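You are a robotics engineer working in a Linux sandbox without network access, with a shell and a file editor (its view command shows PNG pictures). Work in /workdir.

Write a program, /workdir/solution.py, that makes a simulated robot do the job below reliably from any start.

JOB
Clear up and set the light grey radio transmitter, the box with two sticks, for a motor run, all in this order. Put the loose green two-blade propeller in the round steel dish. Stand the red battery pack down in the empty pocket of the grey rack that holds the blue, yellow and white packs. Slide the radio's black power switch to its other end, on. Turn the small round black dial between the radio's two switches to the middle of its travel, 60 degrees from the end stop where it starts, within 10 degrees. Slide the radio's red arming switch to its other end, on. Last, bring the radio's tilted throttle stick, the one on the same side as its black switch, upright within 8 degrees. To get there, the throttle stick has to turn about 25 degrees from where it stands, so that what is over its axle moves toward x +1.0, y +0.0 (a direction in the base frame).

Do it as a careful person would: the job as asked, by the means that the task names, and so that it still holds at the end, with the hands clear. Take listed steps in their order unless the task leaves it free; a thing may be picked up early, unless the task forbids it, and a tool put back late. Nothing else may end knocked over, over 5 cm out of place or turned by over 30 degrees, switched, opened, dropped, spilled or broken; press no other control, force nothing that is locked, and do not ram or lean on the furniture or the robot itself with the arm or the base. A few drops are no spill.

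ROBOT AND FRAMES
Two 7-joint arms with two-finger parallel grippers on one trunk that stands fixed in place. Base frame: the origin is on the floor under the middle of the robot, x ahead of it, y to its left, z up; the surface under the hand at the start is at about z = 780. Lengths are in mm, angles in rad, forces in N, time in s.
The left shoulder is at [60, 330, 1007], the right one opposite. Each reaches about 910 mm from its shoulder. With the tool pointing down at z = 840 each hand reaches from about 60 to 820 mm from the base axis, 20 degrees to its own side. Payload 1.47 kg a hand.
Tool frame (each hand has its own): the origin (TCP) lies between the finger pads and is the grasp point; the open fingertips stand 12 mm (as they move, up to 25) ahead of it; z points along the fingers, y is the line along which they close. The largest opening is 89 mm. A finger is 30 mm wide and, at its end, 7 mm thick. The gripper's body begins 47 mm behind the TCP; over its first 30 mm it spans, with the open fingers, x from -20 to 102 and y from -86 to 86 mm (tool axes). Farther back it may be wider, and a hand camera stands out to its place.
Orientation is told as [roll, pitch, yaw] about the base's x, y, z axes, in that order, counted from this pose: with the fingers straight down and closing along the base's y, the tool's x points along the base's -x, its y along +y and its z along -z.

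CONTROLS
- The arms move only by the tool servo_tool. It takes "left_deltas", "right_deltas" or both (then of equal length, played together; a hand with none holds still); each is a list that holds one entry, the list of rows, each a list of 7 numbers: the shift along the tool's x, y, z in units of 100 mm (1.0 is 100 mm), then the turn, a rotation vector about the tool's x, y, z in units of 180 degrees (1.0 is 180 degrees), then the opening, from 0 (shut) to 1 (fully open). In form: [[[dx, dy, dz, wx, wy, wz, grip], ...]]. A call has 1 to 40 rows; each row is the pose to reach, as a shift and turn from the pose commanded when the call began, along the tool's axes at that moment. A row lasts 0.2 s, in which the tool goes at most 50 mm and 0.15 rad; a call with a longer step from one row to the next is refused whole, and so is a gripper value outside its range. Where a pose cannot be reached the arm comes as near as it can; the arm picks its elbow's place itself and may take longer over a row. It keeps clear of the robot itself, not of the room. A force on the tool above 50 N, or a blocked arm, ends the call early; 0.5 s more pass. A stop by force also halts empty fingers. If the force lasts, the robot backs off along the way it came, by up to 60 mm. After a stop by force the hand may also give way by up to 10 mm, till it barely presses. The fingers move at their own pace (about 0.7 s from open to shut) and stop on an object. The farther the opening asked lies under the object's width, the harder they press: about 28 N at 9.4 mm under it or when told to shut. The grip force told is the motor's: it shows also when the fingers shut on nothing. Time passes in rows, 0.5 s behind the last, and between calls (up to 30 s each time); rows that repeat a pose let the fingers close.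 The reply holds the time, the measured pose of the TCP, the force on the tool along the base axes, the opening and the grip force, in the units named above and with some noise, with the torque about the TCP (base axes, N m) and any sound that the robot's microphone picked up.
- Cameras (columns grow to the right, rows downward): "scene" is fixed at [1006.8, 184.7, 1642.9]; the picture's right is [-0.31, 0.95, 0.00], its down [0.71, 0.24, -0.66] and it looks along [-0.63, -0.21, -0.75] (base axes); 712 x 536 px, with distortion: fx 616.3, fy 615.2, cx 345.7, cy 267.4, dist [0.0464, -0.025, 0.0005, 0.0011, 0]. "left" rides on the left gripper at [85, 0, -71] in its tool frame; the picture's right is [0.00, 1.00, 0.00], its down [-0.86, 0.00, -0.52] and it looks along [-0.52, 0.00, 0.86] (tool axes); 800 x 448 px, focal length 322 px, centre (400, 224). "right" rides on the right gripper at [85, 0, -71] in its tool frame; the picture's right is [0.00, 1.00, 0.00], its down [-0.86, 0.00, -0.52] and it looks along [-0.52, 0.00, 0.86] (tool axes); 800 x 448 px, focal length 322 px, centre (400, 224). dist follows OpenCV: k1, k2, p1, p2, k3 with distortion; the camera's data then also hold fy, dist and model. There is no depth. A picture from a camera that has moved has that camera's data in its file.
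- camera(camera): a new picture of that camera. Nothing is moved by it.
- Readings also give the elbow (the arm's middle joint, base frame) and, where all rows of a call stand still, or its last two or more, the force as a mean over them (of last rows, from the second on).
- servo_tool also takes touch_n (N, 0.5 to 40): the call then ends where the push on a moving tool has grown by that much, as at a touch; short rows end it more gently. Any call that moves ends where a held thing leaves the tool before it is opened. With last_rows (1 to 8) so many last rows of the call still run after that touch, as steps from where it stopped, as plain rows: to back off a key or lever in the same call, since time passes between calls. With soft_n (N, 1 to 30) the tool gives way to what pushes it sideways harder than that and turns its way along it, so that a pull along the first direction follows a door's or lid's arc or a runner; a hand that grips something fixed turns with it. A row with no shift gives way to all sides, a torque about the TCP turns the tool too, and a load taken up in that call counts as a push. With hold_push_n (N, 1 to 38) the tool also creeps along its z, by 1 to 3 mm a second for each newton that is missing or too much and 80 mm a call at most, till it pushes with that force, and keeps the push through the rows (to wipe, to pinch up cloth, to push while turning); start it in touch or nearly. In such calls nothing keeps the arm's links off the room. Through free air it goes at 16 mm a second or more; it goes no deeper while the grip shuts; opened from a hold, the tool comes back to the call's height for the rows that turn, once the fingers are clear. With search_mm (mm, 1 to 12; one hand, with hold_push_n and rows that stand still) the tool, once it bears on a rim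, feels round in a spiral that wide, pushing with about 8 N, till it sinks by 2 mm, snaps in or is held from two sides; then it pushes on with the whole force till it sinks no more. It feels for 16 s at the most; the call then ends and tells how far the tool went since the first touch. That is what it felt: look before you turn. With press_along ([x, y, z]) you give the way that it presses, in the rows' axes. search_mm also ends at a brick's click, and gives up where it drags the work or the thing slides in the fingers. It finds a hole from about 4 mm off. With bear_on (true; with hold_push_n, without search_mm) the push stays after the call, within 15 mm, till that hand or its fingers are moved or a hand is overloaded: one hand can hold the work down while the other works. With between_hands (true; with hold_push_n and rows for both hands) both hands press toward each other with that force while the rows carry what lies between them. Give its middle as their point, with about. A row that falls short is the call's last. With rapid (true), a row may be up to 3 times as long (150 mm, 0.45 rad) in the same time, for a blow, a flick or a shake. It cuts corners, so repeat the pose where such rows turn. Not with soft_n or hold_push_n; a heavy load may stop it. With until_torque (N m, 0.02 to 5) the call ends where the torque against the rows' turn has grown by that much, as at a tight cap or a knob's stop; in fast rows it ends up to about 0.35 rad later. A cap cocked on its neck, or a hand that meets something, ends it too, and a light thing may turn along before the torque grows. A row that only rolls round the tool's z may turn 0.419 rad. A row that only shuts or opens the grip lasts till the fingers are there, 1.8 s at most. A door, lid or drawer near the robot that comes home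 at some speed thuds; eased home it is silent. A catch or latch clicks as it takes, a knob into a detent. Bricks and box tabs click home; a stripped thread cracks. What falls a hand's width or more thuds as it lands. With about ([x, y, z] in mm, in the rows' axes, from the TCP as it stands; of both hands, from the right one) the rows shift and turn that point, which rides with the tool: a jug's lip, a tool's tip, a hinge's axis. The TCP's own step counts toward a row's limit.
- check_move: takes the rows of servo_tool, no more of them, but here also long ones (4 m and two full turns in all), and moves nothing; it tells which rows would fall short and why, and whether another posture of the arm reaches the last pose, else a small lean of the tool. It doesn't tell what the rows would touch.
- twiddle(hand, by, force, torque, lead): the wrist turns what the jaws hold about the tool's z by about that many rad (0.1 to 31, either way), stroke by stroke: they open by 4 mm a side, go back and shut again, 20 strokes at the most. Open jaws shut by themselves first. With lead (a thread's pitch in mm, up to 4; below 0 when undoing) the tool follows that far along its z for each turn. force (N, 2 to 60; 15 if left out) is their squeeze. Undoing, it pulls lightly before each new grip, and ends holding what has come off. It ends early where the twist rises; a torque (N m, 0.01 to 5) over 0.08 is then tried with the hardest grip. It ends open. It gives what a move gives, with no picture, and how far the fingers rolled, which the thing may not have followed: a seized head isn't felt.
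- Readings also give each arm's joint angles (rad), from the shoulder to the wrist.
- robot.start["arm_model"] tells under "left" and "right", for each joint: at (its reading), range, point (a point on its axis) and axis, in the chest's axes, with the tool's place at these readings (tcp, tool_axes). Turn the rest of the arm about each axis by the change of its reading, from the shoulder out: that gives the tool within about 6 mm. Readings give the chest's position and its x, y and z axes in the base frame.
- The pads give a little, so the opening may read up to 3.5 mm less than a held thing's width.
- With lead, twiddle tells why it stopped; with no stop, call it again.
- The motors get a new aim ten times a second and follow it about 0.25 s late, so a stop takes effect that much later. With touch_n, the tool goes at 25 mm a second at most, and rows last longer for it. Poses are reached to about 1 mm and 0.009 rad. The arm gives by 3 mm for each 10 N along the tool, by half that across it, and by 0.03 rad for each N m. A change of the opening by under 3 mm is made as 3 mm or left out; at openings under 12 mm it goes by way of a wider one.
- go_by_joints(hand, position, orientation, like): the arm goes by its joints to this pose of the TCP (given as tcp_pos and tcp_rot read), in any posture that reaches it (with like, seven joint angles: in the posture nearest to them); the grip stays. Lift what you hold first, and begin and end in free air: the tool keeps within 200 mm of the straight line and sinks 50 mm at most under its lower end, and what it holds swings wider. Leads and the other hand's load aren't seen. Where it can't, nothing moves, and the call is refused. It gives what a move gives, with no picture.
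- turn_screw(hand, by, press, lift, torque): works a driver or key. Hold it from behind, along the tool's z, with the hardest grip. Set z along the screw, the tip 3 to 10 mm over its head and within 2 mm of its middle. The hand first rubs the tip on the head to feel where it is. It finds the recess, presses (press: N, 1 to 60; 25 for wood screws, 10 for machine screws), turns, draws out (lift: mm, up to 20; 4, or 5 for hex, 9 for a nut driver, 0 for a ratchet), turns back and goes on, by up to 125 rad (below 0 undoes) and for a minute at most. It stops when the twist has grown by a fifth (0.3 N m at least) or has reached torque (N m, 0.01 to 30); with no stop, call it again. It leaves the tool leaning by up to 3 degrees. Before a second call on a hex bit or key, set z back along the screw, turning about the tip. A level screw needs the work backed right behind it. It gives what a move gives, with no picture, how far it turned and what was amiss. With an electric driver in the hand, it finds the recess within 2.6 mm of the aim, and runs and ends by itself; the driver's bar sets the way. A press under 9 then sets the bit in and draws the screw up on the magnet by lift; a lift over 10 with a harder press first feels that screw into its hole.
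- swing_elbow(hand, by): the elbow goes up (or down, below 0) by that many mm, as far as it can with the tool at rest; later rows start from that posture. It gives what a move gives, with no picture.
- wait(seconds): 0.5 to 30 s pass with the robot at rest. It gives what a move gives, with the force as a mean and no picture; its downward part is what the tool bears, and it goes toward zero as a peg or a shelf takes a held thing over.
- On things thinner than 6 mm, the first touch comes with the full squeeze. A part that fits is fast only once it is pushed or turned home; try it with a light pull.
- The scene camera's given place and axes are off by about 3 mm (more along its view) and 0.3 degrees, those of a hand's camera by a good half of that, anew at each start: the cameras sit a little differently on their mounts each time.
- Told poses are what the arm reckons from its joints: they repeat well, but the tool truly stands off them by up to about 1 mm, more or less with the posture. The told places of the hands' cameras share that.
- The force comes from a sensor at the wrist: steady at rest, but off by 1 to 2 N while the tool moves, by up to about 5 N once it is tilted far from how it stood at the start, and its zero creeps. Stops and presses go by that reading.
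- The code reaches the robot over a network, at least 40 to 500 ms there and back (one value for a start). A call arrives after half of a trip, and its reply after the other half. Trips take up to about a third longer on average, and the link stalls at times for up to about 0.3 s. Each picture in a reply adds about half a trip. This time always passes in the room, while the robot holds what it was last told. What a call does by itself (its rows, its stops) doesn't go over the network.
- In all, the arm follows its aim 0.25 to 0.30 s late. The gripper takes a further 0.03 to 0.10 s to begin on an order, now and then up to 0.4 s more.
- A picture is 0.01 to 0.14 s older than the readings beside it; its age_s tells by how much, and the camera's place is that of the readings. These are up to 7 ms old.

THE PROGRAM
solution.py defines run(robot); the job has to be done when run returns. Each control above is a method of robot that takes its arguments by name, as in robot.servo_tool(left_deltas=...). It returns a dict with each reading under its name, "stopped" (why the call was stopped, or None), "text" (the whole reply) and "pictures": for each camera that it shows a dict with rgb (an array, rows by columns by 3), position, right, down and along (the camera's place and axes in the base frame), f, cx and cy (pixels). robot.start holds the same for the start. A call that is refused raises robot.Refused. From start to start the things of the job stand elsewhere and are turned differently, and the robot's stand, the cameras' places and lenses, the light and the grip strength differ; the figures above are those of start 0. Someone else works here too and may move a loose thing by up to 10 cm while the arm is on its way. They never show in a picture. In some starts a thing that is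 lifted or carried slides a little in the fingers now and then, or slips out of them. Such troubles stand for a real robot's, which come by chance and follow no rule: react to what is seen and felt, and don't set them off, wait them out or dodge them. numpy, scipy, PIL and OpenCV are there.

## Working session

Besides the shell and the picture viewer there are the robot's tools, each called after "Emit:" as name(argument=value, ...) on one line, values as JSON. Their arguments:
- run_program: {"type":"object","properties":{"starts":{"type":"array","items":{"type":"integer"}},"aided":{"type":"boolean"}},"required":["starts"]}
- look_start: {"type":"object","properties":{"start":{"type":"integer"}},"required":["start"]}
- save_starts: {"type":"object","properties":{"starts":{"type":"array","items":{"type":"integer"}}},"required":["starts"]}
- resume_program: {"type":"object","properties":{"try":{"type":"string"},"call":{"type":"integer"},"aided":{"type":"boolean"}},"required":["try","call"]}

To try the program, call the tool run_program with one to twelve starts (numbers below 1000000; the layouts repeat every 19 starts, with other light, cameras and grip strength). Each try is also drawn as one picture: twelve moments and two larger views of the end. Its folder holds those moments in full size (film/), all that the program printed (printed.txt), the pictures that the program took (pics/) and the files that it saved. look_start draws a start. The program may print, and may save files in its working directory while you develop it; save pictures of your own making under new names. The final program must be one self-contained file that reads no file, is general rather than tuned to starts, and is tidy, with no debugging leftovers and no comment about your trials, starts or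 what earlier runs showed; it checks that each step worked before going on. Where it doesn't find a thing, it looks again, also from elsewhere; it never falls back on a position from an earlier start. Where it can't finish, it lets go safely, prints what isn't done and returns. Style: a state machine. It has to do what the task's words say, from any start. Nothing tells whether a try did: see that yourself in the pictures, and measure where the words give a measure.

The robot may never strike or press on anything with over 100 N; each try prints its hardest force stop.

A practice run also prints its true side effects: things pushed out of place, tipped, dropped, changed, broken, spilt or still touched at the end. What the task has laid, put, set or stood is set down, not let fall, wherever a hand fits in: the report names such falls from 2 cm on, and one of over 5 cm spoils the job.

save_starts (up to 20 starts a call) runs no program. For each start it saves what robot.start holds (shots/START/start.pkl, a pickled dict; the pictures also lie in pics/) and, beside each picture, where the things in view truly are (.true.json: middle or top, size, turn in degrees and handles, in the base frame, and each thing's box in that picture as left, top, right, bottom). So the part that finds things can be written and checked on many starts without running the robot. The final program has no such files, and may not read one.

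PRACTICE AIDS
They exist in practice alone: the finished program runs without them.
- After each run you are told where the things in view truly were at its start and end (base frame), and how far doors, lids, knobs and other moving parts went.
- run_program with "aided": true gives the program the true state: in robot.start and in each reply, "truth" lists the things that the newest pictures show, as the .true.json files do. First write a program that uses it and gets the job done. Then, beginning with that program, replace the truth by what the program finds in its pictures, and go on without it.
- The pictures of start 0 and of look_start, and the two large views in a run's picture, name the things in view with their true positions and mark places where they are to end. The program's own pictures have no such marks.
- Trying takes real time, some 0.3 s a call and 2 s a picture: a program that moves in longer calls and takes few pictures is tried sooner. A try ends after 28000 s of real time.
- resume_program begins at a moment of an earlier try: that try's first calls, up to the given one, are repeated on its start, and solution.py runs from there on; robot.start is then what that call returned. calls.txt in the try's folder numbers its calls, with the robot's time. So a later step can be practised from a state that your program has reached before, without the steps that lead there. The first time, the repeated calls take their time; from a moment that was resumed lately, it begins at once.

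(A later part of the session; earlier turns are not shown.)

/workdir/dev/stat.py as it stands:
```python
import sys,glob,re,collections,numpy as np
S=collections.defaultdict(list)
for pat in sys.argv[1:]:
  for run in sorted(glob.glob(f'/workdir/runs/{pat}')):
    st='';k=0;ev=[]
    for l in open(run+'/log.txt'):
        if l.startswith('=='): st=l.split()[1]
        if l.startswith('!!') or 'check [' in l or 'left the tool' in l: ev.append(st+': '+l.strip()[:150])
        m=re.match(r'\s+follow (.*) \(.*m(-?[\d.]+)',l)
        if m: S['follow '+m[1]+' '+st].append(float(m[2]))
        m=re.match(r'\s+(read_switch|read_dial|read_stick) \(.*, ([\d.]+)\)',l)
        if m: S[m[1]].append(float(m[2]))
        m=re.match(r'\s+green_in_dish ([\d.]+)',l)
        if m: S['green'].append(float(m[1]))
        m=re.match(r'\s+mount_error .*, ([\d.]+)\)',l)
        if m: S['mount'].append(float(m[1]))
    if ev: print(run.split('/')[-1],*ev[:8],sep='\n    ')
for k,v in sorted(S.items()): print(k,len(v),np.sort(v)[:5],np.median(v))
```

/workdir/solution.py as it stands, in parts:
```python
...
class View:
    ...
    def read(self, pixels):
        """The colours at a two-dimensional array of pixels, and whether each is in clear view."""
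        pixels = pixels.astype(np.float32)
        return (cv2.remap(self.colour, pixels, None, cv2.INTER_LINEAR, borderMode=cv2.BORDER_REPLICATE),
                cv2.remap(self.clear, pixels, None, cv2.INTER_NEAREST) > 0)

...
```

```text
truly, parts that move: radio power switch slides from 0 (shut) to 12 (open) mm: 0 at the start, 0 to 12 on the way, 12 at the end; model dial turns from -60 (shut) to 60 (open) degrees: -60 at the start, -60 to 0.4 on the way, 0.3 at the end; arming switch slides from 0 (shut) to 12 (open) mm: 0 at the start, 0 to 12 on the way, 12 at the end; throttle stick turns from -25 (shut) to 25 (open) degrees: -25 at the start, -25 to -0.6 on the way, -0.6 at the end; alcohol spray bottle trigger turns from 0 (shut) to 20 (open) degrees: -0 at the start, -0 to -0 on the way, -0 at the end; roll stick turns from -25 (shut) to 25 (open) degrees: 0 at the start, 0 to 0 on the way, -0 at the end; yaw gimbal turns from -25 (shut) to 25 (open) degrees: 0 at the start, 0 to 0.3 on the way, 0.3 at the end; pitch gimbal turns from -25 (shut) to 25 (open) degrees: -0 at the start, -0 to -0 on the way, 0 at the end
All steps are done.

start 45: the program ran to its end; ended at 199 s after 109 calls; force stops 0; side effects: none; picture: runs/019_start45/film.png
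truly, at the start (base frame, mm): two-blade test propeller middle [307.0, -237.0, 786.0], turned 148.0 degrees; dish top [585.0, -500.0, 794.0], turned -90.0 degrees; flight pack middle [366.0, 351.0, 816.0], turned 48.0 degrees; first rack pocket top [506.0, 210.0, 786.0], turned 35.0 degrees; radio power switch middle [640.0, 20.0, 828.0], slid to 0.0 (shut 0.0, open 12.0); model dial middle [630.0, -40.0, 830.0], turned to -60.0 degrees (shut -60.0, open 60.0); arming switch middle [640.0, -88.0, 828.0], slid to 0.0 (shut 0.0, open 12.0); throttle stick middle [571.0, 12.0, 846.0], turned to -25.0 degrees (shut -25.0, open 25.0); alcohol spray bottle trigger middle [310.0, -519.0, 960.0], turned to -0.0 degrees (shut 0.0, open 20.0); roll stick middle [584.0, -92.0, 849.0], turned to 0.0 degrees (shut -25.0, open 25.0); cell checker middle [600.0, -300.0, 794.0], turned -90.0 degrees; pitch gimbal middle [584.0, -92.0, 818.0], turned to -0.0 degrees (shut -25.0, open 25.0); alcohol spray bottle middle [310.0, -550.0, 892.0], turned -90.0 degrees; wire offcut middle [668.0, -224.0, 781.0], turned 35.0 degrees; radio transmitter middle [633.0, -40.0, 804.0], turned -90.0 degrees; flight pack middle [555.0, 245.0, 822.0], turned 35.0 degrees
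truly, at the end (base frame, mm): two-blade test propeller middle [585.0, -500.0, 800.0], turned 117.0 degrees; dish top [585.0, -500.0, 794.0], turned -90.0 degrees; flight pack middle [506.0, 210.0, 822.0], turned 36.0 degrees; first rack pocket top [506.0, 210.0, 786.0], turned 35.0 degrees; radio power switch middle [639.0, 8.0, 828.0], slid to 12.0 (shut 0.0, open 12.0); model dial middle [630.0, -40.0, 830.0], turned to 0.4 degrees (shut -60.0, open 60.0); arming switch middle [640.0, -100.0, 828.0], slid to 11.9 (shut 0.0, open 12.0); throttle stick middle [584.0, 12.0, 849.0], turned to 0.5 degrees (shut -25.0, open 25.0); alcohol spray bottle trigger middle [310.0, -519.0, 960.0], turned to -0.0 degrees (shut 0.0, open 20.0); alcohol spray bottle middle [310.0, -550.0, 892.0], turned -90.0 degrees; flight pack middle [555.0, 245.0, 822.0], turned 35.0 degrees; sponge middle [435.0, -540.0, 796.0]; flight pack middle [603.0, 279.0, 822.0], turned 35.0 degrees; battery rack middle [579.0, 262.0, 794.0], turned 35.0 degrees; cell checker middle [600.0, -300.0, 794.0], turned -90.0 degrees; flight pack middle [652.0, 314.0, 822.0], turned 35.0 degrees
truly, parts that move: radio power switch slides from 0 (shut) to 12 (open) mm: 0 at the start, 0 to 12 on the way, 12 at the end; model dial turns from -60 (shut) to 60 (open) degrees: -60 at the start, -60 to 0.6 on the way, 0.4 at the end; arming switch slides from 0 (shut) to 12 (open) mm: 0 at the start, 0 to 11.9 on the way, 11.9 at the end; throttle stick turns from -25 (shut) to 25 (open) degrees: -25 at the start, -25 to 0.5 on the way, 0.5 at the end; alcohol spray bottle trigger turns from 0 (shut) to 20 (open) degrees: -0 at the start, -0 to -0 on the way, -0 at the end; roll stick turns from -25 (shut)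 to 25 (open) degrees: 0 at the start, -0.1 to 0 on the way, -0 at the end; pitch gimbal turns from -25 (shut) to 25 (open) degrees: -0 at the start, -0 to -0 on the way, -0 at the end; yellow-ringed motor bell turns from 0 (shut) to 360 (open) degrees: 0 at the start, 0 to 0 on the way, 0 at the end
All steps are done.

start 50: the program ran to its end; ended at 235 s after 116 calls; force stops 0; side effects: none; picture: runs/019_start50/film.png
truly, at the start (base frame, mm): two-blade test propeller middle [514.0, -323.0, 786.0], turned 91.0 degrees; dish top [635.0, -500.0, 794.0], turned -90.0 degrees; flight pack middle [377.0, 405.0, 816.0], turned 148.0 degrees; first rack pocket top [796.0, 314.0, 786.0], turned 160.0 degrees; radio power switch middle [690.0, 20.0, 828.0], slid to 0.0 (shut 0.0, open 12.0); model dial middle [680.0, -40.0, 830.0], turned to -60.0 degrees (shut -60.0, open 60.0); arming switch middle [690.0, -88.0, 828.0], slid to 0.0 (shut 0.0, open 12.0); throttle stick middle [621.0, 12.0, 846.0], turned to -25.0 degrees (shut -25.0, open 25.0); alcohol spray bottle trigger middle [360.0, -519.0, 960.0], turned to -0.0 degrees (shut 0.0, open 20.0); roll stick middle [634.0, -92.0, 849.0], turned to 0.0 degrees (shut -25.0, open 25.0); pitch gimbal middle [634.0, -92.0, 818.0], turned to -0.0 degrees (shut -25.0, open 25.0)
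truly, at the end (base frame, mm): two-blade test propeller middle [634.0, -501.0, 800.0], turned 60.0 degrees; dish top [635.0, -500.0, 794.0], turned -90.0 degrees; flight pack middle [796.0, 314.0, 822.0], turned 160.0 degrees; first rack pocket top [796.0, 314.0, 786.0], turned 160.0 degrees; radio power switch middle [690.0, 8.0, 828.0], slid to 12.0 (shut 0.0, open 12.0); model dial middle [680.0, -40.0, 830.0], turned to 0.3 degrees (shut -60.0, open 60.0); arming switch middle [690.0, -100.0, 828.0], slid to 12.0 (shut 0.0, open 12.0); throttle stick middle [634.0, 12.0, 849.0], turned to 0.5 degrees (shut -25.0, open 25.0); alcohol spray bottle trigger middle [360.0, -519.0, 960.0], turned to -0.0 degrees (shut 0.0, open 20.0); alcohol spray bottle middle [360.0, -550.0, 892.0], turned -90.0 degrees; sponge middle [485.0, -540.0, 796.0]; flight pack middle [626.0, 376.0, 822.0], turned 160.0 degrees; cell checker middle [650.0, -300.0, 794.0], turned -90.0 degrees
truly, parts that move: radio power switch slides from 0 (shut) to 12 (open) mm: 0 at the start, 0 to 12 on the way, 12 at the end; model dial turns from -60 (shut) to 60 (open) degrees: -60 at the start, -60 to 0.4 on the way, 0.3 at the end; arming switch slides from 0 (shut) to 12 (open) mm: 0 at the start, 0 to 12 on the way, 12 at the end; throttle stick turns from -25 (shut) to 25 (open) degrees: -25 at the start, -25 to 0.5 on the way, 0.5 at the end; alcohol spray bottle trigger turns from 0 (shut) to 20 (open) degrees: -0 at the start, -0 to -0 on the way, -0 at the end; roll stick turns from -25 (shut) to 25 (open) degrees: 0 at the start, 0 to 0.1 on the way, 0 at the end; pitch gimbal turns from -25 (shut) to 25 (open) degrees: -0 at the start, -0.1 to -0 on the way, -0 at the end; yellow-ringed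 motor bell turns from 0 (shut) to 360 (open) degrees: 0 at the start, 0 to 0 on the way, 0 at the end
All steps are done.

start 52: the program ran to its end; ended at 212 s after 111 calls; force stops 0; side effects: none; picture: runs/019_start52/film.png
truly, at the start (base frame, mm): two-blade test propeller middle [316.0, -464.0, 786.0], turned -133.0 degrees; dish top [585.0, -550.0, 794.0], turned -90.0 degrees; flight pack middle [414.0, 352.0, 816.0], turned 4.0 degrees; first rack pocket top [534.0, 259.0, 786.0], turned -27.0 degrees; radio power switch middle [640.0, -30.0, 828.0], slid to 0.0 (shut 0.0, open 12.0); model dial middle [630.0, -90.0, 830.0], turned to -60.0 degrees (shut -60.0, open 60.0); arming switch middle [640.0, -138.0, 828.0], slid to 0.0 (shut 0.0, open 12.0); throttle stick middle [571.0, -38.0, 846.0], turned to -25.0 degrees (shut -25.0, open 25.0); roll stick middle [584.0, -142.0, 849.0], turned to 0.0 degrees (shut -25.0, open 25.0); flight pack middle [587.0, 232.0, 822.0], turned -27.0 degrees; alcohol spray bottle trigger middle [310.0, -569.0, 960.0], turned to -0.0 degrees (shut 0.0, open 20.0); pitch gimbal middle [584.0, -142.0, 818.0], turned to -0.0 degrees (shut -25.0, open 25.0)
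truly, at the end (base frame, mm): two-blade test propeller middle [584.0, -551.0, 800.0], turned -133.0 degrees; dish top [585.0, -550.0, 794.0], turned -90.0 degrees; flight pack middle [534.0, 257.0, 822.0], turned -27.0 degrees; first rack pocket top [534.0, 259.0, 786.0], turned -27.0 degrees; radio power switch middle [641.0, -42.0, 828.0], slid to 12.0 (shut 0.0, open 12.0); model dial middle [631.0, -90.0, 830.0], turned to 0.0 degrees (shut -60.0, open 60.0); arming switch middle [641.0, -150.0, 828.0], slid to 12.0 (shut 0.0, open 12.0); throttle stick middle [585.0, -38.0, 849.0], turned to 0.9 degrees (shut -25.0, open 25.0); alcohol spray bottle trigger middle [310.0, -569.0, 960.0], turned to -0.0 degrees (shut 0.0, open 20.0); alcohol spray bottle middle [310.0, -600.0, 892.0], turned -90.0 degrees; flight pack middle [587.0, 232.0, 822.0], turned -27.0 degrees; roll stick middle [585.0, -142.0, 849.0], turned to -0.0 degrees (shut -25.0, open 25.0); cell checker middle [600.0, -350.0, 794.0], turned -90.0 degrees; sponge middle [435.0, -590.0, 796.0]; pitch gimbal middle [585.0, -142.0, 818.0], turned to 0.1 degrees (shut -25.0, open 25.0); battery rack middle [614.0, 218.0, 794.0], turned -27.0 degrees
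truly, parts that move: radio power switch slides from 0 (shut) to 12 (open) mm: 0 at the start, 0 to 12 on the way, 12 at the end; model dial turns from -60 (shut) to 60 (open) degrees: -60 at the start, -60 to 0.1 on the way, 0 at the end; arming switch slides from 0 (shut) to 12 (open) mm: 0 at the start, 0 to 12 on the way, 12 at the end; throttle stick turns from -25 (shut) to 25 (open) degrees: -25 at the start, -25 to 0.9 on the way, 0.9 at the end; roll stick turns from -25 (shut) to 25 (open) degrees: 0 at the start, -0.1 to 0 on the way, -0 at the end; alcohol spray bottle trigger turns from 0 (shut) to 20 (open) degrees: -0 at the start, -0 to -0 on the way, -0 at the end; pitch gimbal turns from -25 (shut) to 25 (open) degrees: -0 at the start, -0 to 0.2 on the way, 0.1 at the end; yellow-ringed motor bell turns from 0 (shut) to 360 (open) degrees: 0 at the start, 0 to 0 on the way, 0 at the end
All steps are done.

start 54: the program ran to its end; ended at 237 s after 111 calls; force stops 0; side effects: none; picture: runs/019_start54/film.png
truly, at the start (base frame, mm): two-blade test propeller middle [426.0, -247.0, 786.0], turned 140.0 degrees; dish top [635.0, -500.0, 794.0], turned -90.0 degrees; flight pack middle [478.0, 219.0, 816.0], turned 29.0 degrees; first rack pocket top [620.0, 303.0, 786.0], turned -94.0 degrees; radio power switch middle [690.0, 20.0, 828.0], slid to 0.0 (shut 0.0, open 12.0); model dial middle [680.0, -40.0, 830.0], turned to -60.0 degrees (shut -60.0, open 60.0); arming switch middle [690.0, -88.0, 828.0], slid to 0.0 (shut 0.0, open 12.0); throttle stick middle [621.0, 12.0, 846.0], turned to -25.0 degrees (shut -25.0, open 25.0); alcohol spray bottle trigger middle [360.0, -519.0, 960.0], turned to -0.0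 degrees (shut 0.0, open 20.0); flight pack middle [608.0, 123.0, 822.0], turned -94.0 degrees; flight pack middle [612.0, 183.0, 822.0], turned -94.0 degrees; flight pack middle [616.0, 243.0, 822.0], turned -94.0 degrees; yaw gimbal middle [634.0, 12.0, 818.0], turned to 0.0 degrees (shut -25.0, open 25.0); battery rack middle [614.0, 213.0, 794.0], turned -94.0 degrees; roll stick middle [634.0, -92.0, 849.0], turned to 0.0 degrees (shut -25.0, open 25.0)
truly, at the end (base frame, mm): two-blade test propeller middle [636.0, -501.0, 800.0], turned 110.0 degrees; dish top [635.0, -500.0, 794.0], turned -90.0 degrees; flight pack middle [620.0, 303.0, 822.0], turned 86.0 degrees; first rack pocket top [620.0, 303.0, 786.0], turned -94.0 degrees; radio power switch middle [690.0, 8.0, 828.0], slid to 12.0 (shut 0.0, open 12.0); model dial middle [680.0, -40.0, 830.0], turned to -0.0 degrees (shut -60.0, open 60.0); arming switch middle [690.0, -100.0, 828.0], slid to 12.0 (shut 0.0, open 12.0); throttle stick middle [634.0, 12.0, 849.0], turned to -0.5 degrees (shut -25.0, open 25.0); alcohol spray bottle trigger middle [360.0, -519.0, 960.0], turned to -0.0 degrees (shut 0.0, open 20.0); alcohol spray bottle middle [360.0, -550.0, 892.0], turned -90.0 degrees; sponge middle [485.0, -540.0, 796.0]; flight pack middle [616.0, 243.0, 822.0], turned -94.0 degrees; flight pack middle [612.0, 183.0, 822.0], turned -94.0 degrees; battery rack middle [614.0, 213.0, 794.0], turned -94.0 degrees; flight pack middle [608.0, 123.0, 822.0], turned -94.0 degrees; cell checker middle [650.0, -300.0, 794.0], turned -90.0 degrees
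truly, parts that move: radio power switch slides from 0 (shut) to 12 (open) mm: 0 at the start, 0 to 12 on the way, 12 at the end; model dial turns from -60 (shut) to 60 (open) degrees: -60 at the start, -60 to -0 on the way, -0 at the end; arming switch slides from 0 (shut) to 12 (open) mm: 0 at the start, 0 to 12 on the way, 12 at the end; throttle stick turns from -25 (shut) to 25 (open) degrees: -25 at the start, -25 to -0.5 on the way, -0.5 at the end; alcohol spray bottle trigger turns from 0 (shut) to 20 (open) degrees: -0 at the start, -0 to -0 on the way, -0 at the end; yaw gimbal turns from -25 (shut) to 25 (open) degrees: 0 at the start, -0.5 to 0 on the way, -0.5 at the end; roll stick turns from -25 (shut) to 25 (open) degrees: 0 at the start, 0 to 0 on the way, 0 at the end; yellow-ringed motor bell turns from 0 (shut) to 360 (open) degrees: 0 at the start, 0 to 0 on the way, 0 at the end
All steps are done.

start 56: the program ran to its end; ended at 182 s after 111 calls; force stops 0; side effects: none; picture: runs/019_start56/film.png
truly, at the start (base frame, mm): two-blade test propeller middle [458.0, -263.0, 786.0], turned 150.0 degrees; dish top [573.0, -468.0, 794.0], turned 90.0 degrees; flight pack middle [461.0, 37.0, 816.0], turned 72.0 degrees; first rack pocket top [647.0, 308.0, 786.0], turned -78.0 degrees; radio power switch middle [640.0, -30.0, 828.0], slid to 0.0 (shut 0.0, open 12.0); model dial middle [630.0, -90.0, 830.0], turned to -60.0 degrees (shut -60.0, open 60.0); arming switch middle [640.0, -138.0, 828.0], slid to 0.0 (shut 0.0, open 12.0); throttle stick middle [571.0, -38.0, 846.0], turned to -25.0 degrees (shut -25.0, open 25.0); roll stick middle [584.0, -142.0, 849.0], turned to 0.0 degrees (shut -25.0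, open 25.0); pitch gimbal middle [584.0, -142.0, 818.0], turned to -0.0 degrees (shut -25.0, open 25.0); cell checker middle [600.0, -350.0, 794.0], turned -90.0 degrees; radio transmitter middle [633.0, -90.0, 804.0], turned -90.0 degrees; yaw gimbal middle [584.0, -38.0, 818.0], turned to 0.0 degrees (shut -25.0, open 25.0); steel parts dish middle [573.0, -468.0, 801.0], turned 90.0 degrees; alcohol spray bottle middle [310.0, -600.0, 892.0], turned -90.0 degrees; radio battery middle [676.0, -135.0, 803.0], turned -90.0 degrees
truly, at the end (base frame, mm): two-blade test propeller middle [575.0, -468.0, 800.0], turned 117.0 degrees; dish top [573.0, -468.0, 794.0], turned 91.0 degrees; flight pack middle [648.0, 308.0, 822.0], turned 102.0 degrees; first rack pocket top [647.0, 308.0, 786.0], turned -78.0 degrees; radio power switch middle [640.0, -42.0, 828.0], slid to 12.0 (shut 0.0, open 12.0); model dial middle [630.0, -90.0, 830.0], turned to 0.1 degrees (shut -60.0, open 60.0); arming switch middle [640.0, -150.0, 828.0], slid to 12.0 (shut 0.0, open 12.0); throttle stick middle [585.0, -38.0, 849.0], turned to 1.2 degrees (shut -25.0, open 25.0); alcohol spray bottle trigger middle [310.0, -569.0, 960.0], turned to -0.0 degrees (shut 0.0, open 20.0); alcohol spray bottle middle [310.0, -600.0, 892.0], turned -90.0 degrees; roll stick middle [584.0, -142.0, 849.0], turned to -0.0 degrees (shut -25.0, open 25.0); cell checker middle [600.0, -350.0, 794.0], turned -90.0 degrees; sponge middle [435.0, -590.0, 796.0]; steel parts dish middle [573.0, -468.0, 801.0], turned 91.0 degrees; pitch gimbal middle [584.0, -142.0, 818.0], turned to -0.0 degrees (shut -25.0, open 25.0); flight pack middle [659.0, 249.0, 822.0], turned -78.0 degrees
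truly, parts that move: radio power switch slides from 0 (shut) to 12 (open) mm: 0 at the start, 0 to 12 on the way, 12 at the end; model dial turns from -60 (shut) to 60 (open) degrees: -60 at the start, -60 to 0.2 on the way, 0.1 at the end; arming switch slides from 0 (shut) to 12 (open) mm: 0 at the start, 0 to 12 on the way, 12 at the end; throttle stick turns from -25 (shut) to 25 (open) degrees: -25 at the start, -25 to 1.2 on the way, 1.2 at the end; roll stick turns from -25 (shut) to 25 (open) degrees: 0 at the start, 0 to 0 on the way, -0 at the end; pitch gimbal turns from -25 (shut) to 25 (open) degrees: -0 at the start, -0 to -0 on the way, -0 at the end; yaw gimbal turns from -25 (shut) to 25 (open) degrees: 0 at the start, -0.3 to 0 on the way, -0.3 at the end; alcohol spray bottle trigger turns from 0 (shut) to 20 (open) degrees: -0 at the start, -0 to -0 on the way, -0 at the end
All steps are done.
```

```bash
cd /workdir && diff -r src src_v4 && echo same; cat dev/build.sh; dev/build.sh final; wc -l solution.py; python -c "import ast;ast.parse(open('solution.py').read())"; python dev/stat.py '019*' 2>&1 | tail -40
```

```text
same
#!/bin/bash
cd /workdir; cat src/*.py > solution.py; [ "$1" = final ] || cat dev/tail.py >> solution.py; python -c "import ast;ast.parse(open('solution.py').read())"; wc -l solution.py
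1280 solution.py
1280 solution.py
019_start40
    TAKE_PROPELLER: !!  Setback the green propeller has moved
019_start42
    TAKE_PROPELLER: !!  Setback the green propeller has moved
019_start50
    CHECK_RACK: check ['left_deltas'] left hand would fall short: row 6, 7, 8, 9, 10, 11, 12, 13 (row 6: the arm is stretched; short by 2.0 mm and 0.07 rad; another p
    CHECK_RACK: check ['left_deltas'] left hand would fall short: row 10, 11, 12, 13, 14, 15, 16, 17 (row 10: the arm is stretched; short by 3.0 mm and 0.122 rad; ano
    CHECK_RACK: check ['left_deltas'] left hand would fall short: row 8, 9, 10, 11, 12, 13, 14, 15, 16, 17, 18 (row 8: the arm is stretched; short by 4.0 mm and 0.122
    CHECK_RACK: check ['left_deltas'] left hand would fall short: row 5, 6, 7, 8, 9, 10, 11, 12, 13 (row 5: the arm is stretched; short by 4.0 mm and 0.087 rad; anoth
follow green propeller TAKE_PROPELLER 28 [-0.03 -0.01  0.64  0.71  0.71] 0.76
follow rack CHECK_RACK 12 [0.67 0.7  0.71 0.71 0.72] 0.73
follow rack SEAT_PACK 12 [0.65 0.65 0.69 0.73 0.73] 0.76
follow radio CHECK_RADIO 60 [0.77 0.77 0.77 0.77 0.77] 0.79
follow radio RAISE_THROTTLE 24 [0.73 0.74 0.75 0.75 0.75] 0.765
follow radio SWITCH_ARMING 24 [0.68 0.69 0.7  0.71 0.72] 0.73
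follow radio SWITCH_POWER 24 [0.67 0.67 0.67 0.67 0.68] 0.72
follow radio TURN_DIAL 24 [0.64 0.67 0.67 0.68 0.69] 0.74
follow red pack CHECK_RACK 12 [0.81 0.83 0.83 0.84 0.85] 0.85
follow red pack TAKE_PACK 24 [0.66 0.73 0.81 0.83 0.84] 0.885
follow steel dish LAY_PROPELLER 12 [0.57 0.57 0.57 0.59 0.59] 0.59
green 12 [456.25 487.5  500.   537.5  625.  ] 696.875
mount 24 [0.8  0.88 0.88 0.91 0.92] 0.955
read_dial 60 [0.81 0.82 0.82 0.84 0.84] 0.9
read_stick 60 [0.53 0.74 0.76 0.76 0.77] 0.83
read_switch 120 [0.89 0.89 0.89 0.89 0.89] 0.92
```

```bash
cd /workdir && sed -n 1,420p solution.py
```

```text
"""Clears up the bench and sets the radio transmitter for a motor run.

Things are found by matching painted models to the pictures of the hands' cameras. The job is a state
machine (`Job`): each step is checked by sight or touch, and begun again after a setback.
Lengths are in mm and angles in rad, in the base frame unless told otherwise.
"""
import itertools
from collections import Counter
from enum import Enum, auto
from functools import partial
from typing import NamedTuple

import cv2
import numpy as np
from scipy.optimize import least_squares
from scipy.spatial.transform import Rotation

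TAU = 2 * np.pi
UP = np.array([0.0, 0.0, 1.0])
BENCH_Z = 780.0


def unit(vectors):
    return vectors / np.maximum(np.linalg.norm(vectors, axis=-1, keepdims=True), 1e-9)


def wrap(angle, period=TAU):
    return (angle + period / 2) % period - period / 2


def heading(yaw):
    return np.array([np.cos(yaw), np.sin(yaw), 0.0])


def turned(axis, angles):
    """Rotation matrices about one coordinate axis."""
    return Rotation.from_rotvec(np.multiply.outer(angles, np.eye(3)[axis])).as_matrix()


def corners(*spans):
    return np.array(list(itertools.product(*spans)), float)


def at_height(point, height):
    """The point that lies over another, `height` above the bench."""
    return np.array([point[0], point[1], BENCH_Z + height])


# ---------------------------------------------------------------------------------- pictures

def tint(rgb):
    """Colours as log lightness, red against green, and blue against yellow."""
    red, green, blue = np.moveaxis(np.log(np.asarray(rgb, np.float32) + 16), -1, 0)
    return np.stack([(red + green + blue) / 3, red - green, blue - (red + green) / 2], -1)


class View:
    """A picture with its camera. `shift` corrects the camera's place along the camera's own axes."""

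    def __init__(self, picture, shift=(0, 0, 0)):
        self.axes = np.array([picture["right"], picture["down"], picture["along"]], float)
        self.position = np.array(picture["position"], float) + np.array(shift) @ self.axes
        self.focus = np.array([picture["f"], picture.get("fy", picture["f"])])
        self.centre = np.array([picture["cx"], picture["cy"]]) - 0.5
        self.distortion = picture.get("dist")
        self.colour = cv2.GaussianBlur(tint(picture["rgb"]), (0, 0), 0.7)
        self.clear = np.zeros(self.colour.shape[:2], np.uint8)
        self.clear[2:-2, 2:-2] = 1

    def project(self, points):
        local = (np.asarray(points) - self.position) @ self.axes.T
        flat = np.clip(local[..., :2] / np.maximum(local[..., 2:], 1), -3, 3)
        if self.distortion is not None:
            k1, k2, p1, p2, k3 = self.distortion
            x, y = flat[..., 0], flat[..., 1]
            r = np.minimum(x * x + y * y, 1.5)
            bend = np.stack([2 * p1 * x * y + p2 * (r + 2 * x * x), p1 * (r + 2 * y * y) + 2 * p2 * x * y], -1)
            flat = flat * (1 + k1 * r + k2 * r ** 2 + k3 * r ** 3)[..., None] + bend
        return self.centre + self.focus * flat

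    def read(self, pixels):
        """The colours at a two-dimensional array of pixels, and whether each is in clear view."""
        pixels = pixels.astype(np.float32)
        return (cv2.remap(self.colour, pixels, None, cv2.INTER_LINEAR, borderMode=cv2.BORDER_REPLICATE),
                cv2.remap(self.clear, pixels, None, cv2.INTER_NEAREST) > 0)

    def hide(self, body):
        """Marks what lies behind a convex body, given by its corners, as out of view."""
        hull = cv2.convexHull(np.round(self.project(body)).astype(np.int32))
        cv2.fillConvexPoly(self.clear, hull, 0)


def line(start, end, count):
    """Samples along a straight edge, each a point and the edge's direction."""
    start, end = np.array(start, float), np.array(end, float)
    points = start + np.linspace(0, 1, count)[:, None] * (end - start)
    return np.stack([points, np.broadcast_to(unit(end - start), points.shape)], 1)


def fit_edges(view, edges, contrast, place, guess, spread, reaches=(6, 4, 2.5)):
    """Moves a model's edges onto those of the picture.

    `place(parameters, points)` takes model points to the base frame, and `spread` is how far each
    parameter is expected to be from `guess`. `contrast` weighs the change of tint from an edge's left
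    to its right. Returns the parameters and the share of the visible edges that were met.
    """
    guess, spread = np.array(guess, float), np.array(spread, float)
    found, share = guess, 0.0
    for reach in reaches:
        pixels = view.project(place(found, edges[:, 0]))
        along = unit(view.project(place(found, edges[:, 0] + 0.1 * edges[:, 1])) - pixels)
        across = along @ [[0, 1], [-1, 0]]
        steps = np.arange(-reach - 1, reach + 1.1, 0.25)
        strips = [view.read((pixels + side * along)[:, None] + steps[:, None] * across[:, None]) for side in (-1, 0, 1)]
        level = np.mean([colour for colour, _ in strips], 0) @ contrast
        rise = level[:, 8:] - level[:, :-8]
        visible = strips[1][1].all(1)
        best = rise.argmax(1)
        met = visible & (rise.max(1) > 0.05) & (best > 0) & (best < rise.shape[1] - 1)
        if met.sum() < 12:
            return guess, 0.0
        target = pixels + steps[4:-4][best, None] * across

        def miss(parameters):
            return np.sum((view.project(place(parameters, edges[met, 0])) - target[met]) * across[met], 1)

        found = least_squares(lambda parameters: np.r_[miss(parameters), 0.3 * (parameters - guess) / spread],
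                              found, x_scale=spread, loss="cauchy", f_scale=reach / 5).x
        share = np.sum(np.abs(miss(found)) < 1.0) / visible.sum()
    return found, share


# ---------------------------------------------------------------------------------- the hand in its camera

MOUNT = dict(position=[85.2, 0, -70.7], right=[0, 1, 0], down=[-0.8556, 0, -0.5176], along=[-0.5176, 0, 0.8556])
DARK_TO_LIGHT = np.array([1.0, -1.0, 0.0])


def tip_length(opening):
    """How far the fingertips stand ahead of the TCP."""
    return np.interp(opening, [0, 12, 27, 40, 62, 75, 89], [24.7, 25.3, 25.0, 24.1, 20.6, 17.0, 12.0])


def mount_error(picture, opening):
    """How far a hand's camera sits off its told place, from the outline of the open fingers, and the fit's quality."""
    inner, tip = opening / 2, tip_length(opening)
    outline = [((13.5, inner + 2.5, tip), (13.5, inner + 7.5, tip), 6),
               ((13.5, inner + 8.55, tip - 1.5), (13.5, inner + 8.55, tip - 16), 14),
               ((-12, inner, tip - 1.45), (12, inner, tip - 1.45), 16),
               ((-14.2, inner, tip - 30), (-14.2, inner, tip - 3.5), 16)]
    mirror = np.array([1, -1, 1])
    edges = np.concatenate([line(end, start, count) for start, end, count in outline] +
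                           [line(start * mirror, end * mirror, count) for start, end, count in outline])
    view = View({**picture, **MOUNT})
    return fit_edges(view, edges, DARK_TO_LIGHT, lambda shift, points: points - shift @ view.axes,
                     [0, 0, 0], [1.5, 1.5, 3], reaches=(14, 6, 3))


def finger_bodies(opening):
    """The corners of convex bodies that enclose the fingers, in the tool frame."""
    inner, tip = opening / 2 - 1, tip_length(opening) + 1
    finger = np.r_[corners((-16, 16), (inner, inner + 11), [tip]), corners((-20, 20), (inner, inner + 20), [tip - 55])]
    link = np.r_[corners((-20, 20), (inner, inner + 20), [tip - 40]), corners((-20, 20), (inner - 10, 75), [-62])]
    return [body * [1, side, 1] for body in (finger, link) for side in (-1, 1)]


# ---------------------------------------------------------------------------------- what the things look like
# A model is a table of painted points, a row for each: place, normal, tint, and a rank from 0 to 1
# by which it can be thinned out evenly. Things that stand have their origin on the bench.

BLACK, CHARCOAL, DARK, GREY, WHITE = (42, 42, 45), (56, 56, 60), (70, 70, 72), (135, 135, 140), (200, 200, 200)
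RED, ORANGE, YELLOW, GREEN, BLUE = (190, 62, 55), (200, 125, 40), (195, 165, 50), (55, 145, 78), (65, 120, 190)
BENCH, DISPLAY = (76, 93, 84), (155, 175, 160)
REDDER, ORANGER, YELLOWER = (0, 1, 0), (0, 1, -1), (0, 0, -1)
GREENER, BLUER, DARKER = (0, -1, 0), (0, -0.4, 1), (-1, 0, 0)

PACK_SIZE = np.array([33.0, 38.0, 72.0])
POCKET_FLOOR, POCKET_PITCH, RACK_TOP = 6.0, 60.0, 28.0
DISH_FLOOR, DISH_FLOOR_RADIUS, DISH_RIM, DISH_RIM_RADIUS = 14.0, 62.0, 43.0, 75.0
RADIO_FACE, KNOB_TOP, DIAL_TOP = 42.0, 53.0, 57.0
SWITCH_X, SWITCH_MIDDLE, SWITCH_TRAVEL, DIAL_STOP = 10.0, 54.0, 12.0, np.radians(60)
THROTTLE_PIVOT, STICK_LENGTH, STICK_RADIUS = np.array([-46.0, 52.0, 38.0]), 42.0, 5.3
BOTTLE_HEIGHT = 230.0


def scatter(count, first, second):
    """Two coordinates spread evenly over their spans, as are any first few of them."""
    fraction = (np.outer([0.7548777, 0.5698403], np.arange(count)) + 0.5) % 1
    return np.interp(fraction[0], (0, 1), first), np.interp(fraction[1], (0, 1), second)


def face(place, normal, colour, *marks):
    """Points of one colour; each mark is a mask of points and the colour that those have instead."""
    points = np.stack(np.broadcast_arrays(*place), -1)
    rgb = np.tile(colour, (len(points), 1))
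    for where, paint in marks:
        rgb[where] = paint
    return np.c_[points, np.broadcast_to(normal, points.shape), tint(rgb), np.arange(len(points)) / len(points)]


def moved(model, shift, turn=np.eye(3)):
    return np.c_[model[:, :3] @ turn.T + shift, model[:, 3:6] @ turn.T, model[:, 6:]]


def outline(length, width, height, count, sides=range(4)):
    """The bench round a box: beside its foot on the near sides, and past its top on the far sides."""
    parts = []
    for side in sides:
        out, half = np.roll([length / 2, width / 2], side)
        x, y = scatter(count, (out + 1, out + 12), (-half, half))
        strips = np.r_[face((x, y, 0), (1, 0, 0), BENCH), face((x, y, height), (-1, 0, 0), BENCH)]
        parts.append(moved(strips, 0, turned(2, side * TAU / 4)))
    return np.concatenate(parts)


def propeller_model(blade_width):
    x, y = scatter(900, (-46, 46), (-13, 13))
    blades = np.hypot((np.abs(x) - 21) / 17, 2 * y / blade_width) < 1
    return face((x, y, 6), UP, BENCH, (blades | (np.hypot(x, y) < 5.5), GREEN))


def pack_model(colour):
    """A battery pack about its middle."""
    x, y = scatter(500, (-15, 15), (-18, 18))
    stripe = (np.abs(x) < 6.2) & (np.abs(y) < 17)
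    ends = [face((x, y, 36), UP, CHARCOAL, (stripe, colour)), face((x, y, -36), -UP, CHARCOAL)[:200]]
    u, z = scatter(250, (-1, 1), (-35, 34))
    band, label = (z > 23) & (z < 31), (z > 3) & (z < 17)
    half = np.r_[face((16, 18 * u, z), (1, 0, 0), CHARCOAL, (band, colour)),
                 face((15 * u, 18.5, z), (0, 1, 0), CHARCOAL, (z < 3, DARK), (band | label, colour))]
    return np.concatenate(ends + [half, moved(half, 0, turned(2, np.pi))])


def racked_pack_model(colour, pocket):
    pack = pack_model(colour)
    return moved(pack[pack[:, 2] > 15], (pocket * POCKET_PITCH, 0, POCKET_FLOOR + PACK_SIZE[2] / 2))


def rack_model():
    """The rack about its empty pocket, with the other packs along x."""
    x, y = scatter(900, (-30, 30), (-31, 31))
    return np.r_[face((x, y, RACK_TOP - 2), UP, GREY, ((np.abs(x) < 19) & (np.abs(y) < 21), BLACK)),
                 outline(60, 62, RACK_TOP, 150, sides=(1, 2, 3)),
                 racked_pack_model(BLUE, 1), racked_pack_model(YELLOW, 2), racked_pack_model(WHITE, 3)]


def radio_model():
    """The radio about its dial, with the aerial along x."""
    x, y = scatter(6000, (-112, -5), (-83, 83))
    edge = np.maximum(np.abs(x + 91.9) - 12.9, np.abs(y) - 35)
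    gimbal = np.hypot(x - THROTTLE_PIVOT[0], np.abs(y) - THROTTLE_PIVOT[1])
    panel = face((x, y, RADIO_FACE), UP, GREY, (edge < 0, DARK), (edge < -1.6, DISPLAY), (gimbal < 24.8, BLACK))
    x, y = scatter(900, (-5, 28), (-83, 83))
    controls = (np.hypot(x, y) < 9) | ((np.abs(x - 10) < 5) & (np.abs(np.abs(y) - 54) < 13))
    return np.r_[panel[(gimbal > 17) | (panel[:, 9] < 0.2)], face((x, y, RADIO_FACE + 3), UP, GREY, (controls, DARK)),
                 moved(outline(147, 172, RADIO_FACE, 250), (-43, 0, 0))]


def bottle_model():
    height, angle = scatter(900, (0, 1), (0, TAU))
    out = np.stack([np.cos(angle), np.sin(angle), 0 * angle], -1)
    z = height * BOTTLE_HEIGHT
    radius = np.interp(z, (0, 105, 145, BOTTLE_HEIGHT), (30, 30, 13, 13))
    body = face((out * radius[:, None] + np.outer(z, UP)).T, out, WHITE, ((z > 160) & (z < 180), ORANGE))
    return np.r_[body[z < 215], face((out * (40 + 15 * height[:, None]) + UP * 20).T, UP, BENCH)[:300]]


def held_pack_model():
    """The pack as the hand's camera sees it: between black fingers, its lower part against the bench."""
    y, z = scatter(1200, (-24, 24), (-44, 34))
    beside = (np.abs(y) > 18) & (z < -10)
    front = face((15.8, y, z), (1, 0, 0), BLACK, (beside | (z < -35.5), BENCH))[(np.abs(y) < 18) | (z < -10)]
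    y, z = scatter(500, (-22, 22), (19, 34))
    band = face((16.5, y, z), (1, 0, 0), BLACK, ((z > 23) & (z < 31) & (np.abs(y) < 18.7), RED))
    x, y = scatter(700, (-14, 14), (-20, 20))
    top = face((x, y, 36), UP, BLACK, ((np.abs(x) < 6.2) & (np.abs(y) < 17), RED))
    return np.r_[front[front[:, 2] < 19], band, top]


def switch_model(colour):
    """The half of a switch's knob that is seen against the panel and not against its slot."""
    x, y = scatter(400, (0.5, 6), (-12, 12))
    return face((x, y, KNOB_TOP), UP, GREY, (np.abs(y) < 6, colour))


def dial_model():
    """The dial's top, with its mark along x."""
    x, y = scatter(2500, (-10, 10), (-10, 10))
    top = face((x, y, DIAL_TOP), UP, BLACK, ((x > 1.5) & (np.abs(y) < 1.1), WHITE))
    return top[np.hypot(x, y) < 8]


def stick_model():
    """A stick's light top against its gimbal, upright over the pivot."""
    x, y = scatter(800, (-8, 8), (-8, 8))
    return face((x, y, STICK_LENGTH), UP, BLACK, (np.hypot(x, y) < STICK_RADIUS, GREY))[np.hypot(x, y) < 8]


class Thing(NamedTuple):
    """Something to be found on the bench.

    `spots` stand out from what is around them (place, radius, change of tint), `boxes` enclose the
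    thing (span in x, span in y, height), a match of `sure` or more leaves no doubt that it is seen,
    and `base` is the height of what it rests on.
    """
    name: str
    model: np.ndarray
    spots: list
    boxes: list
    sure: float
    base: float = 0.0


def resting_packs(base):
    """The red pack as it may rest at a height: upright, on a plain side or on a labelled side."""
    tipped = turned(1, TAU / 4)
    for turn, spot in (np.eye(3), (0, 0, 70)), (tipped, (27, 0, 30)), (tipped @ turned(2, TAU / 4), (18, 0, 35)):
        length, width, height = np.abs(turn @ PACK_SIZE)
        model = np.r_[moved(pack_model(RED), UP * height / 2, turn), outline(length, width, height, 100)]
        box = (-length / 2, length / 2), (-width / 2, width / 2), base + height
        yield Thing("red pack", moved(model, UP * base), [(spot + UP * base, 10, REDDER)], [box], 0.68, base)


PROPELLER = Thing("green propeller", propeller_model(10.4), [((0, 0, 6), 12, GREENER)], [], 0.6)
PROPELLER_ON_EDGE = PROPELLER._replace(model=propeller_model(6.0), sure=0.53)
DISH = Thing("steel dish", None, [], [((-x, x), (-y, y), DISH_RIM) for x, y in ((77, 26), (55, 55), (26, 77))], 0.6)
BOTTLE = Thing("spray bottle", bottle_model(), [((0, 0, 170), 14, ORANGER)],
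               [((-45, 45), (-45, 45), BOTTLE_HEIGHT)], 0.55)
PACKS_ON_BENCH, PACKS_ON_RACK = list(resting_packs(0.0)), list(resting_packs(RACK_TOP))
PACK, PACK_ON_RIM = PACKS_ON_BENCH[0], PACKS_ON_RACK[0]
SEATED_PACK = Thing("red pack", racked_pack_model(RED, 0), [], [], 0.68)
RACK = Thing("rack", rack_model(), [((POCKET_PITCH, 0, 74), 10, BLUER), ((2 * POCKET_PITCH, 0, 74), 10, YELLOWER)],
             [((-30, 210), (-31, 31), RACK_TOP), ((43, 197), (-19, 19), 78)], 0.68)
RADIO = Thing("radio", radio_model(), [((-46, side * 52, RADIO_FACE), 22, DARKER) for side in (-1, 1)],
              [((-116, 70), (-86, 86), DIAL_TOP), ((-70, -35), (-58, 58), 81)], 0.68)


# ---------------------------------------------------------------------------------- finding things

PLAN_STEP = 2.5
SURROUNDINGS = 170.0


class Sighting(NamedTuple):
    """Where a thing is on the bench, and how well the picture matched it."""
    thing: Thing
    pose: np.ndarray
    match: float

    @property
    def yaw(self):
        return self.pose[2]

    def point(self, x=0.0, y=0.0, z=0.0):
        return at_height(self.pose, 0) + turned(2, self.yaw) @ [x, y, z]

    def middle(self):
        return self.point(np.mean(self.thing.boxes[0][0])) if self.thing.boxes else self.point()

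    def is_near(self, other, distance):
        return np.linalg.norm((self.pose - other.pose) * [1, 1, 50]) < distance

    def gaps(self, points):
        """How far points are from the boxes round the thing; less than zero inside."""
        local = (points - self.point()) @ turned(2, self.yaw)
        gaps = np.full(points.shape[:-1], np.inf)
        for (back, front), (right, left), top in self.thing.boxes:
            outside = np.maximum(local - [front, left, top], [back, right, -np.inf] - local)
            gaps = np.minimum(gaps, np.linalg.norm(np.maximum(outside, 0), axis=-1) + np.minimum(outside.max(-1), 0))
        return gaps


def on_bench(poses):
    """The turns and origins of poses given as x, y and yaw."""
    return turned(2, poses[:, 2]), np.c_[poses[:, :2], np.full(len(poses), BENCH_Z)]


def sample(view, model, turns, origins):
    """For each placing and point of a model: the colour there, whether it faces the camera, and whether it shows."""
    back = turns.transpose(0, 2, 1)
    points = model[:, :3] @ back + origins[:, None]
    seen, clear = view.read(view.project(points))
    return seen, np.sum(model[:, 3:6] @ back * unit(view.position - points), -1) > 0.08, clear


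def agreement(shared, seen, painted):
    """A correlation from sums of products, lessened where the two contrasts differ in strength."""
    return shared / (0.7 * np.sqrt(seen * painted) + 0.15 * (seen + painted) + 1e-3)


def likeness(view, model, turns, origins):
    """For each placing of a model, how well its colours agree with the picture: 1 at best.

    Half of it is taken channel by channel, so that glare, which upsets the lightness, leaves the hues their say.
    """
    seen, facing, clear = sample(view, model, turns, origins)
    weight = (facing & clear)[..., None].astype(np.float32)
    count = weight.sum(1, keepdims=True) + 1e-3
    seen, painted = ((colours - (colours * weight).sum(1, keepdims=True) / count) * weight * np.float32([1, 1.4, 1.4])
                     for colours in (seen, model[:, 6:9].astype(np.float32)))
    sums = np.array([np.einsum("mnc,mnc->mc", a, b) for a, b in ((seen, painted), (seen, seen), (painted, painted))])
    match = (agreement(*sums.sum(2)) + np.average(agreement(*sums), 1, sums[2] + 1e-6)) / 2
    return match * np.interp(count.ravel() / (facing.sum(1) + 1), (0.1, 0.35, 0.7, 1), (0, 0.85, 0.97, 1))


def climb(rate, guesses, steps, rounds):
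    """Pattern search from several guesses at once. Returns where they end and their ratings, best first."""
    best = np.array(guesses, float)
    steps = np.tile(np.array(steps, float), (len(best), 1))
    pattern = corners(*[(0, -1, 1)] * best.shape[1])
    for _ in range(rounds):
        trials = best[:, None] + steps[:, None] * pattern
        ratings = rate(trials.reshape(-1, best.shape[1])).reshape(len(best), -1)
        choice = ratings.argmax(1)
        best = trials[np.arange(len(best)), choice]
        steps[choice == 0] /= 2
    order = np.argsort(-ratings.max(1))
    return best[order], ratings.max(1)[order]
```

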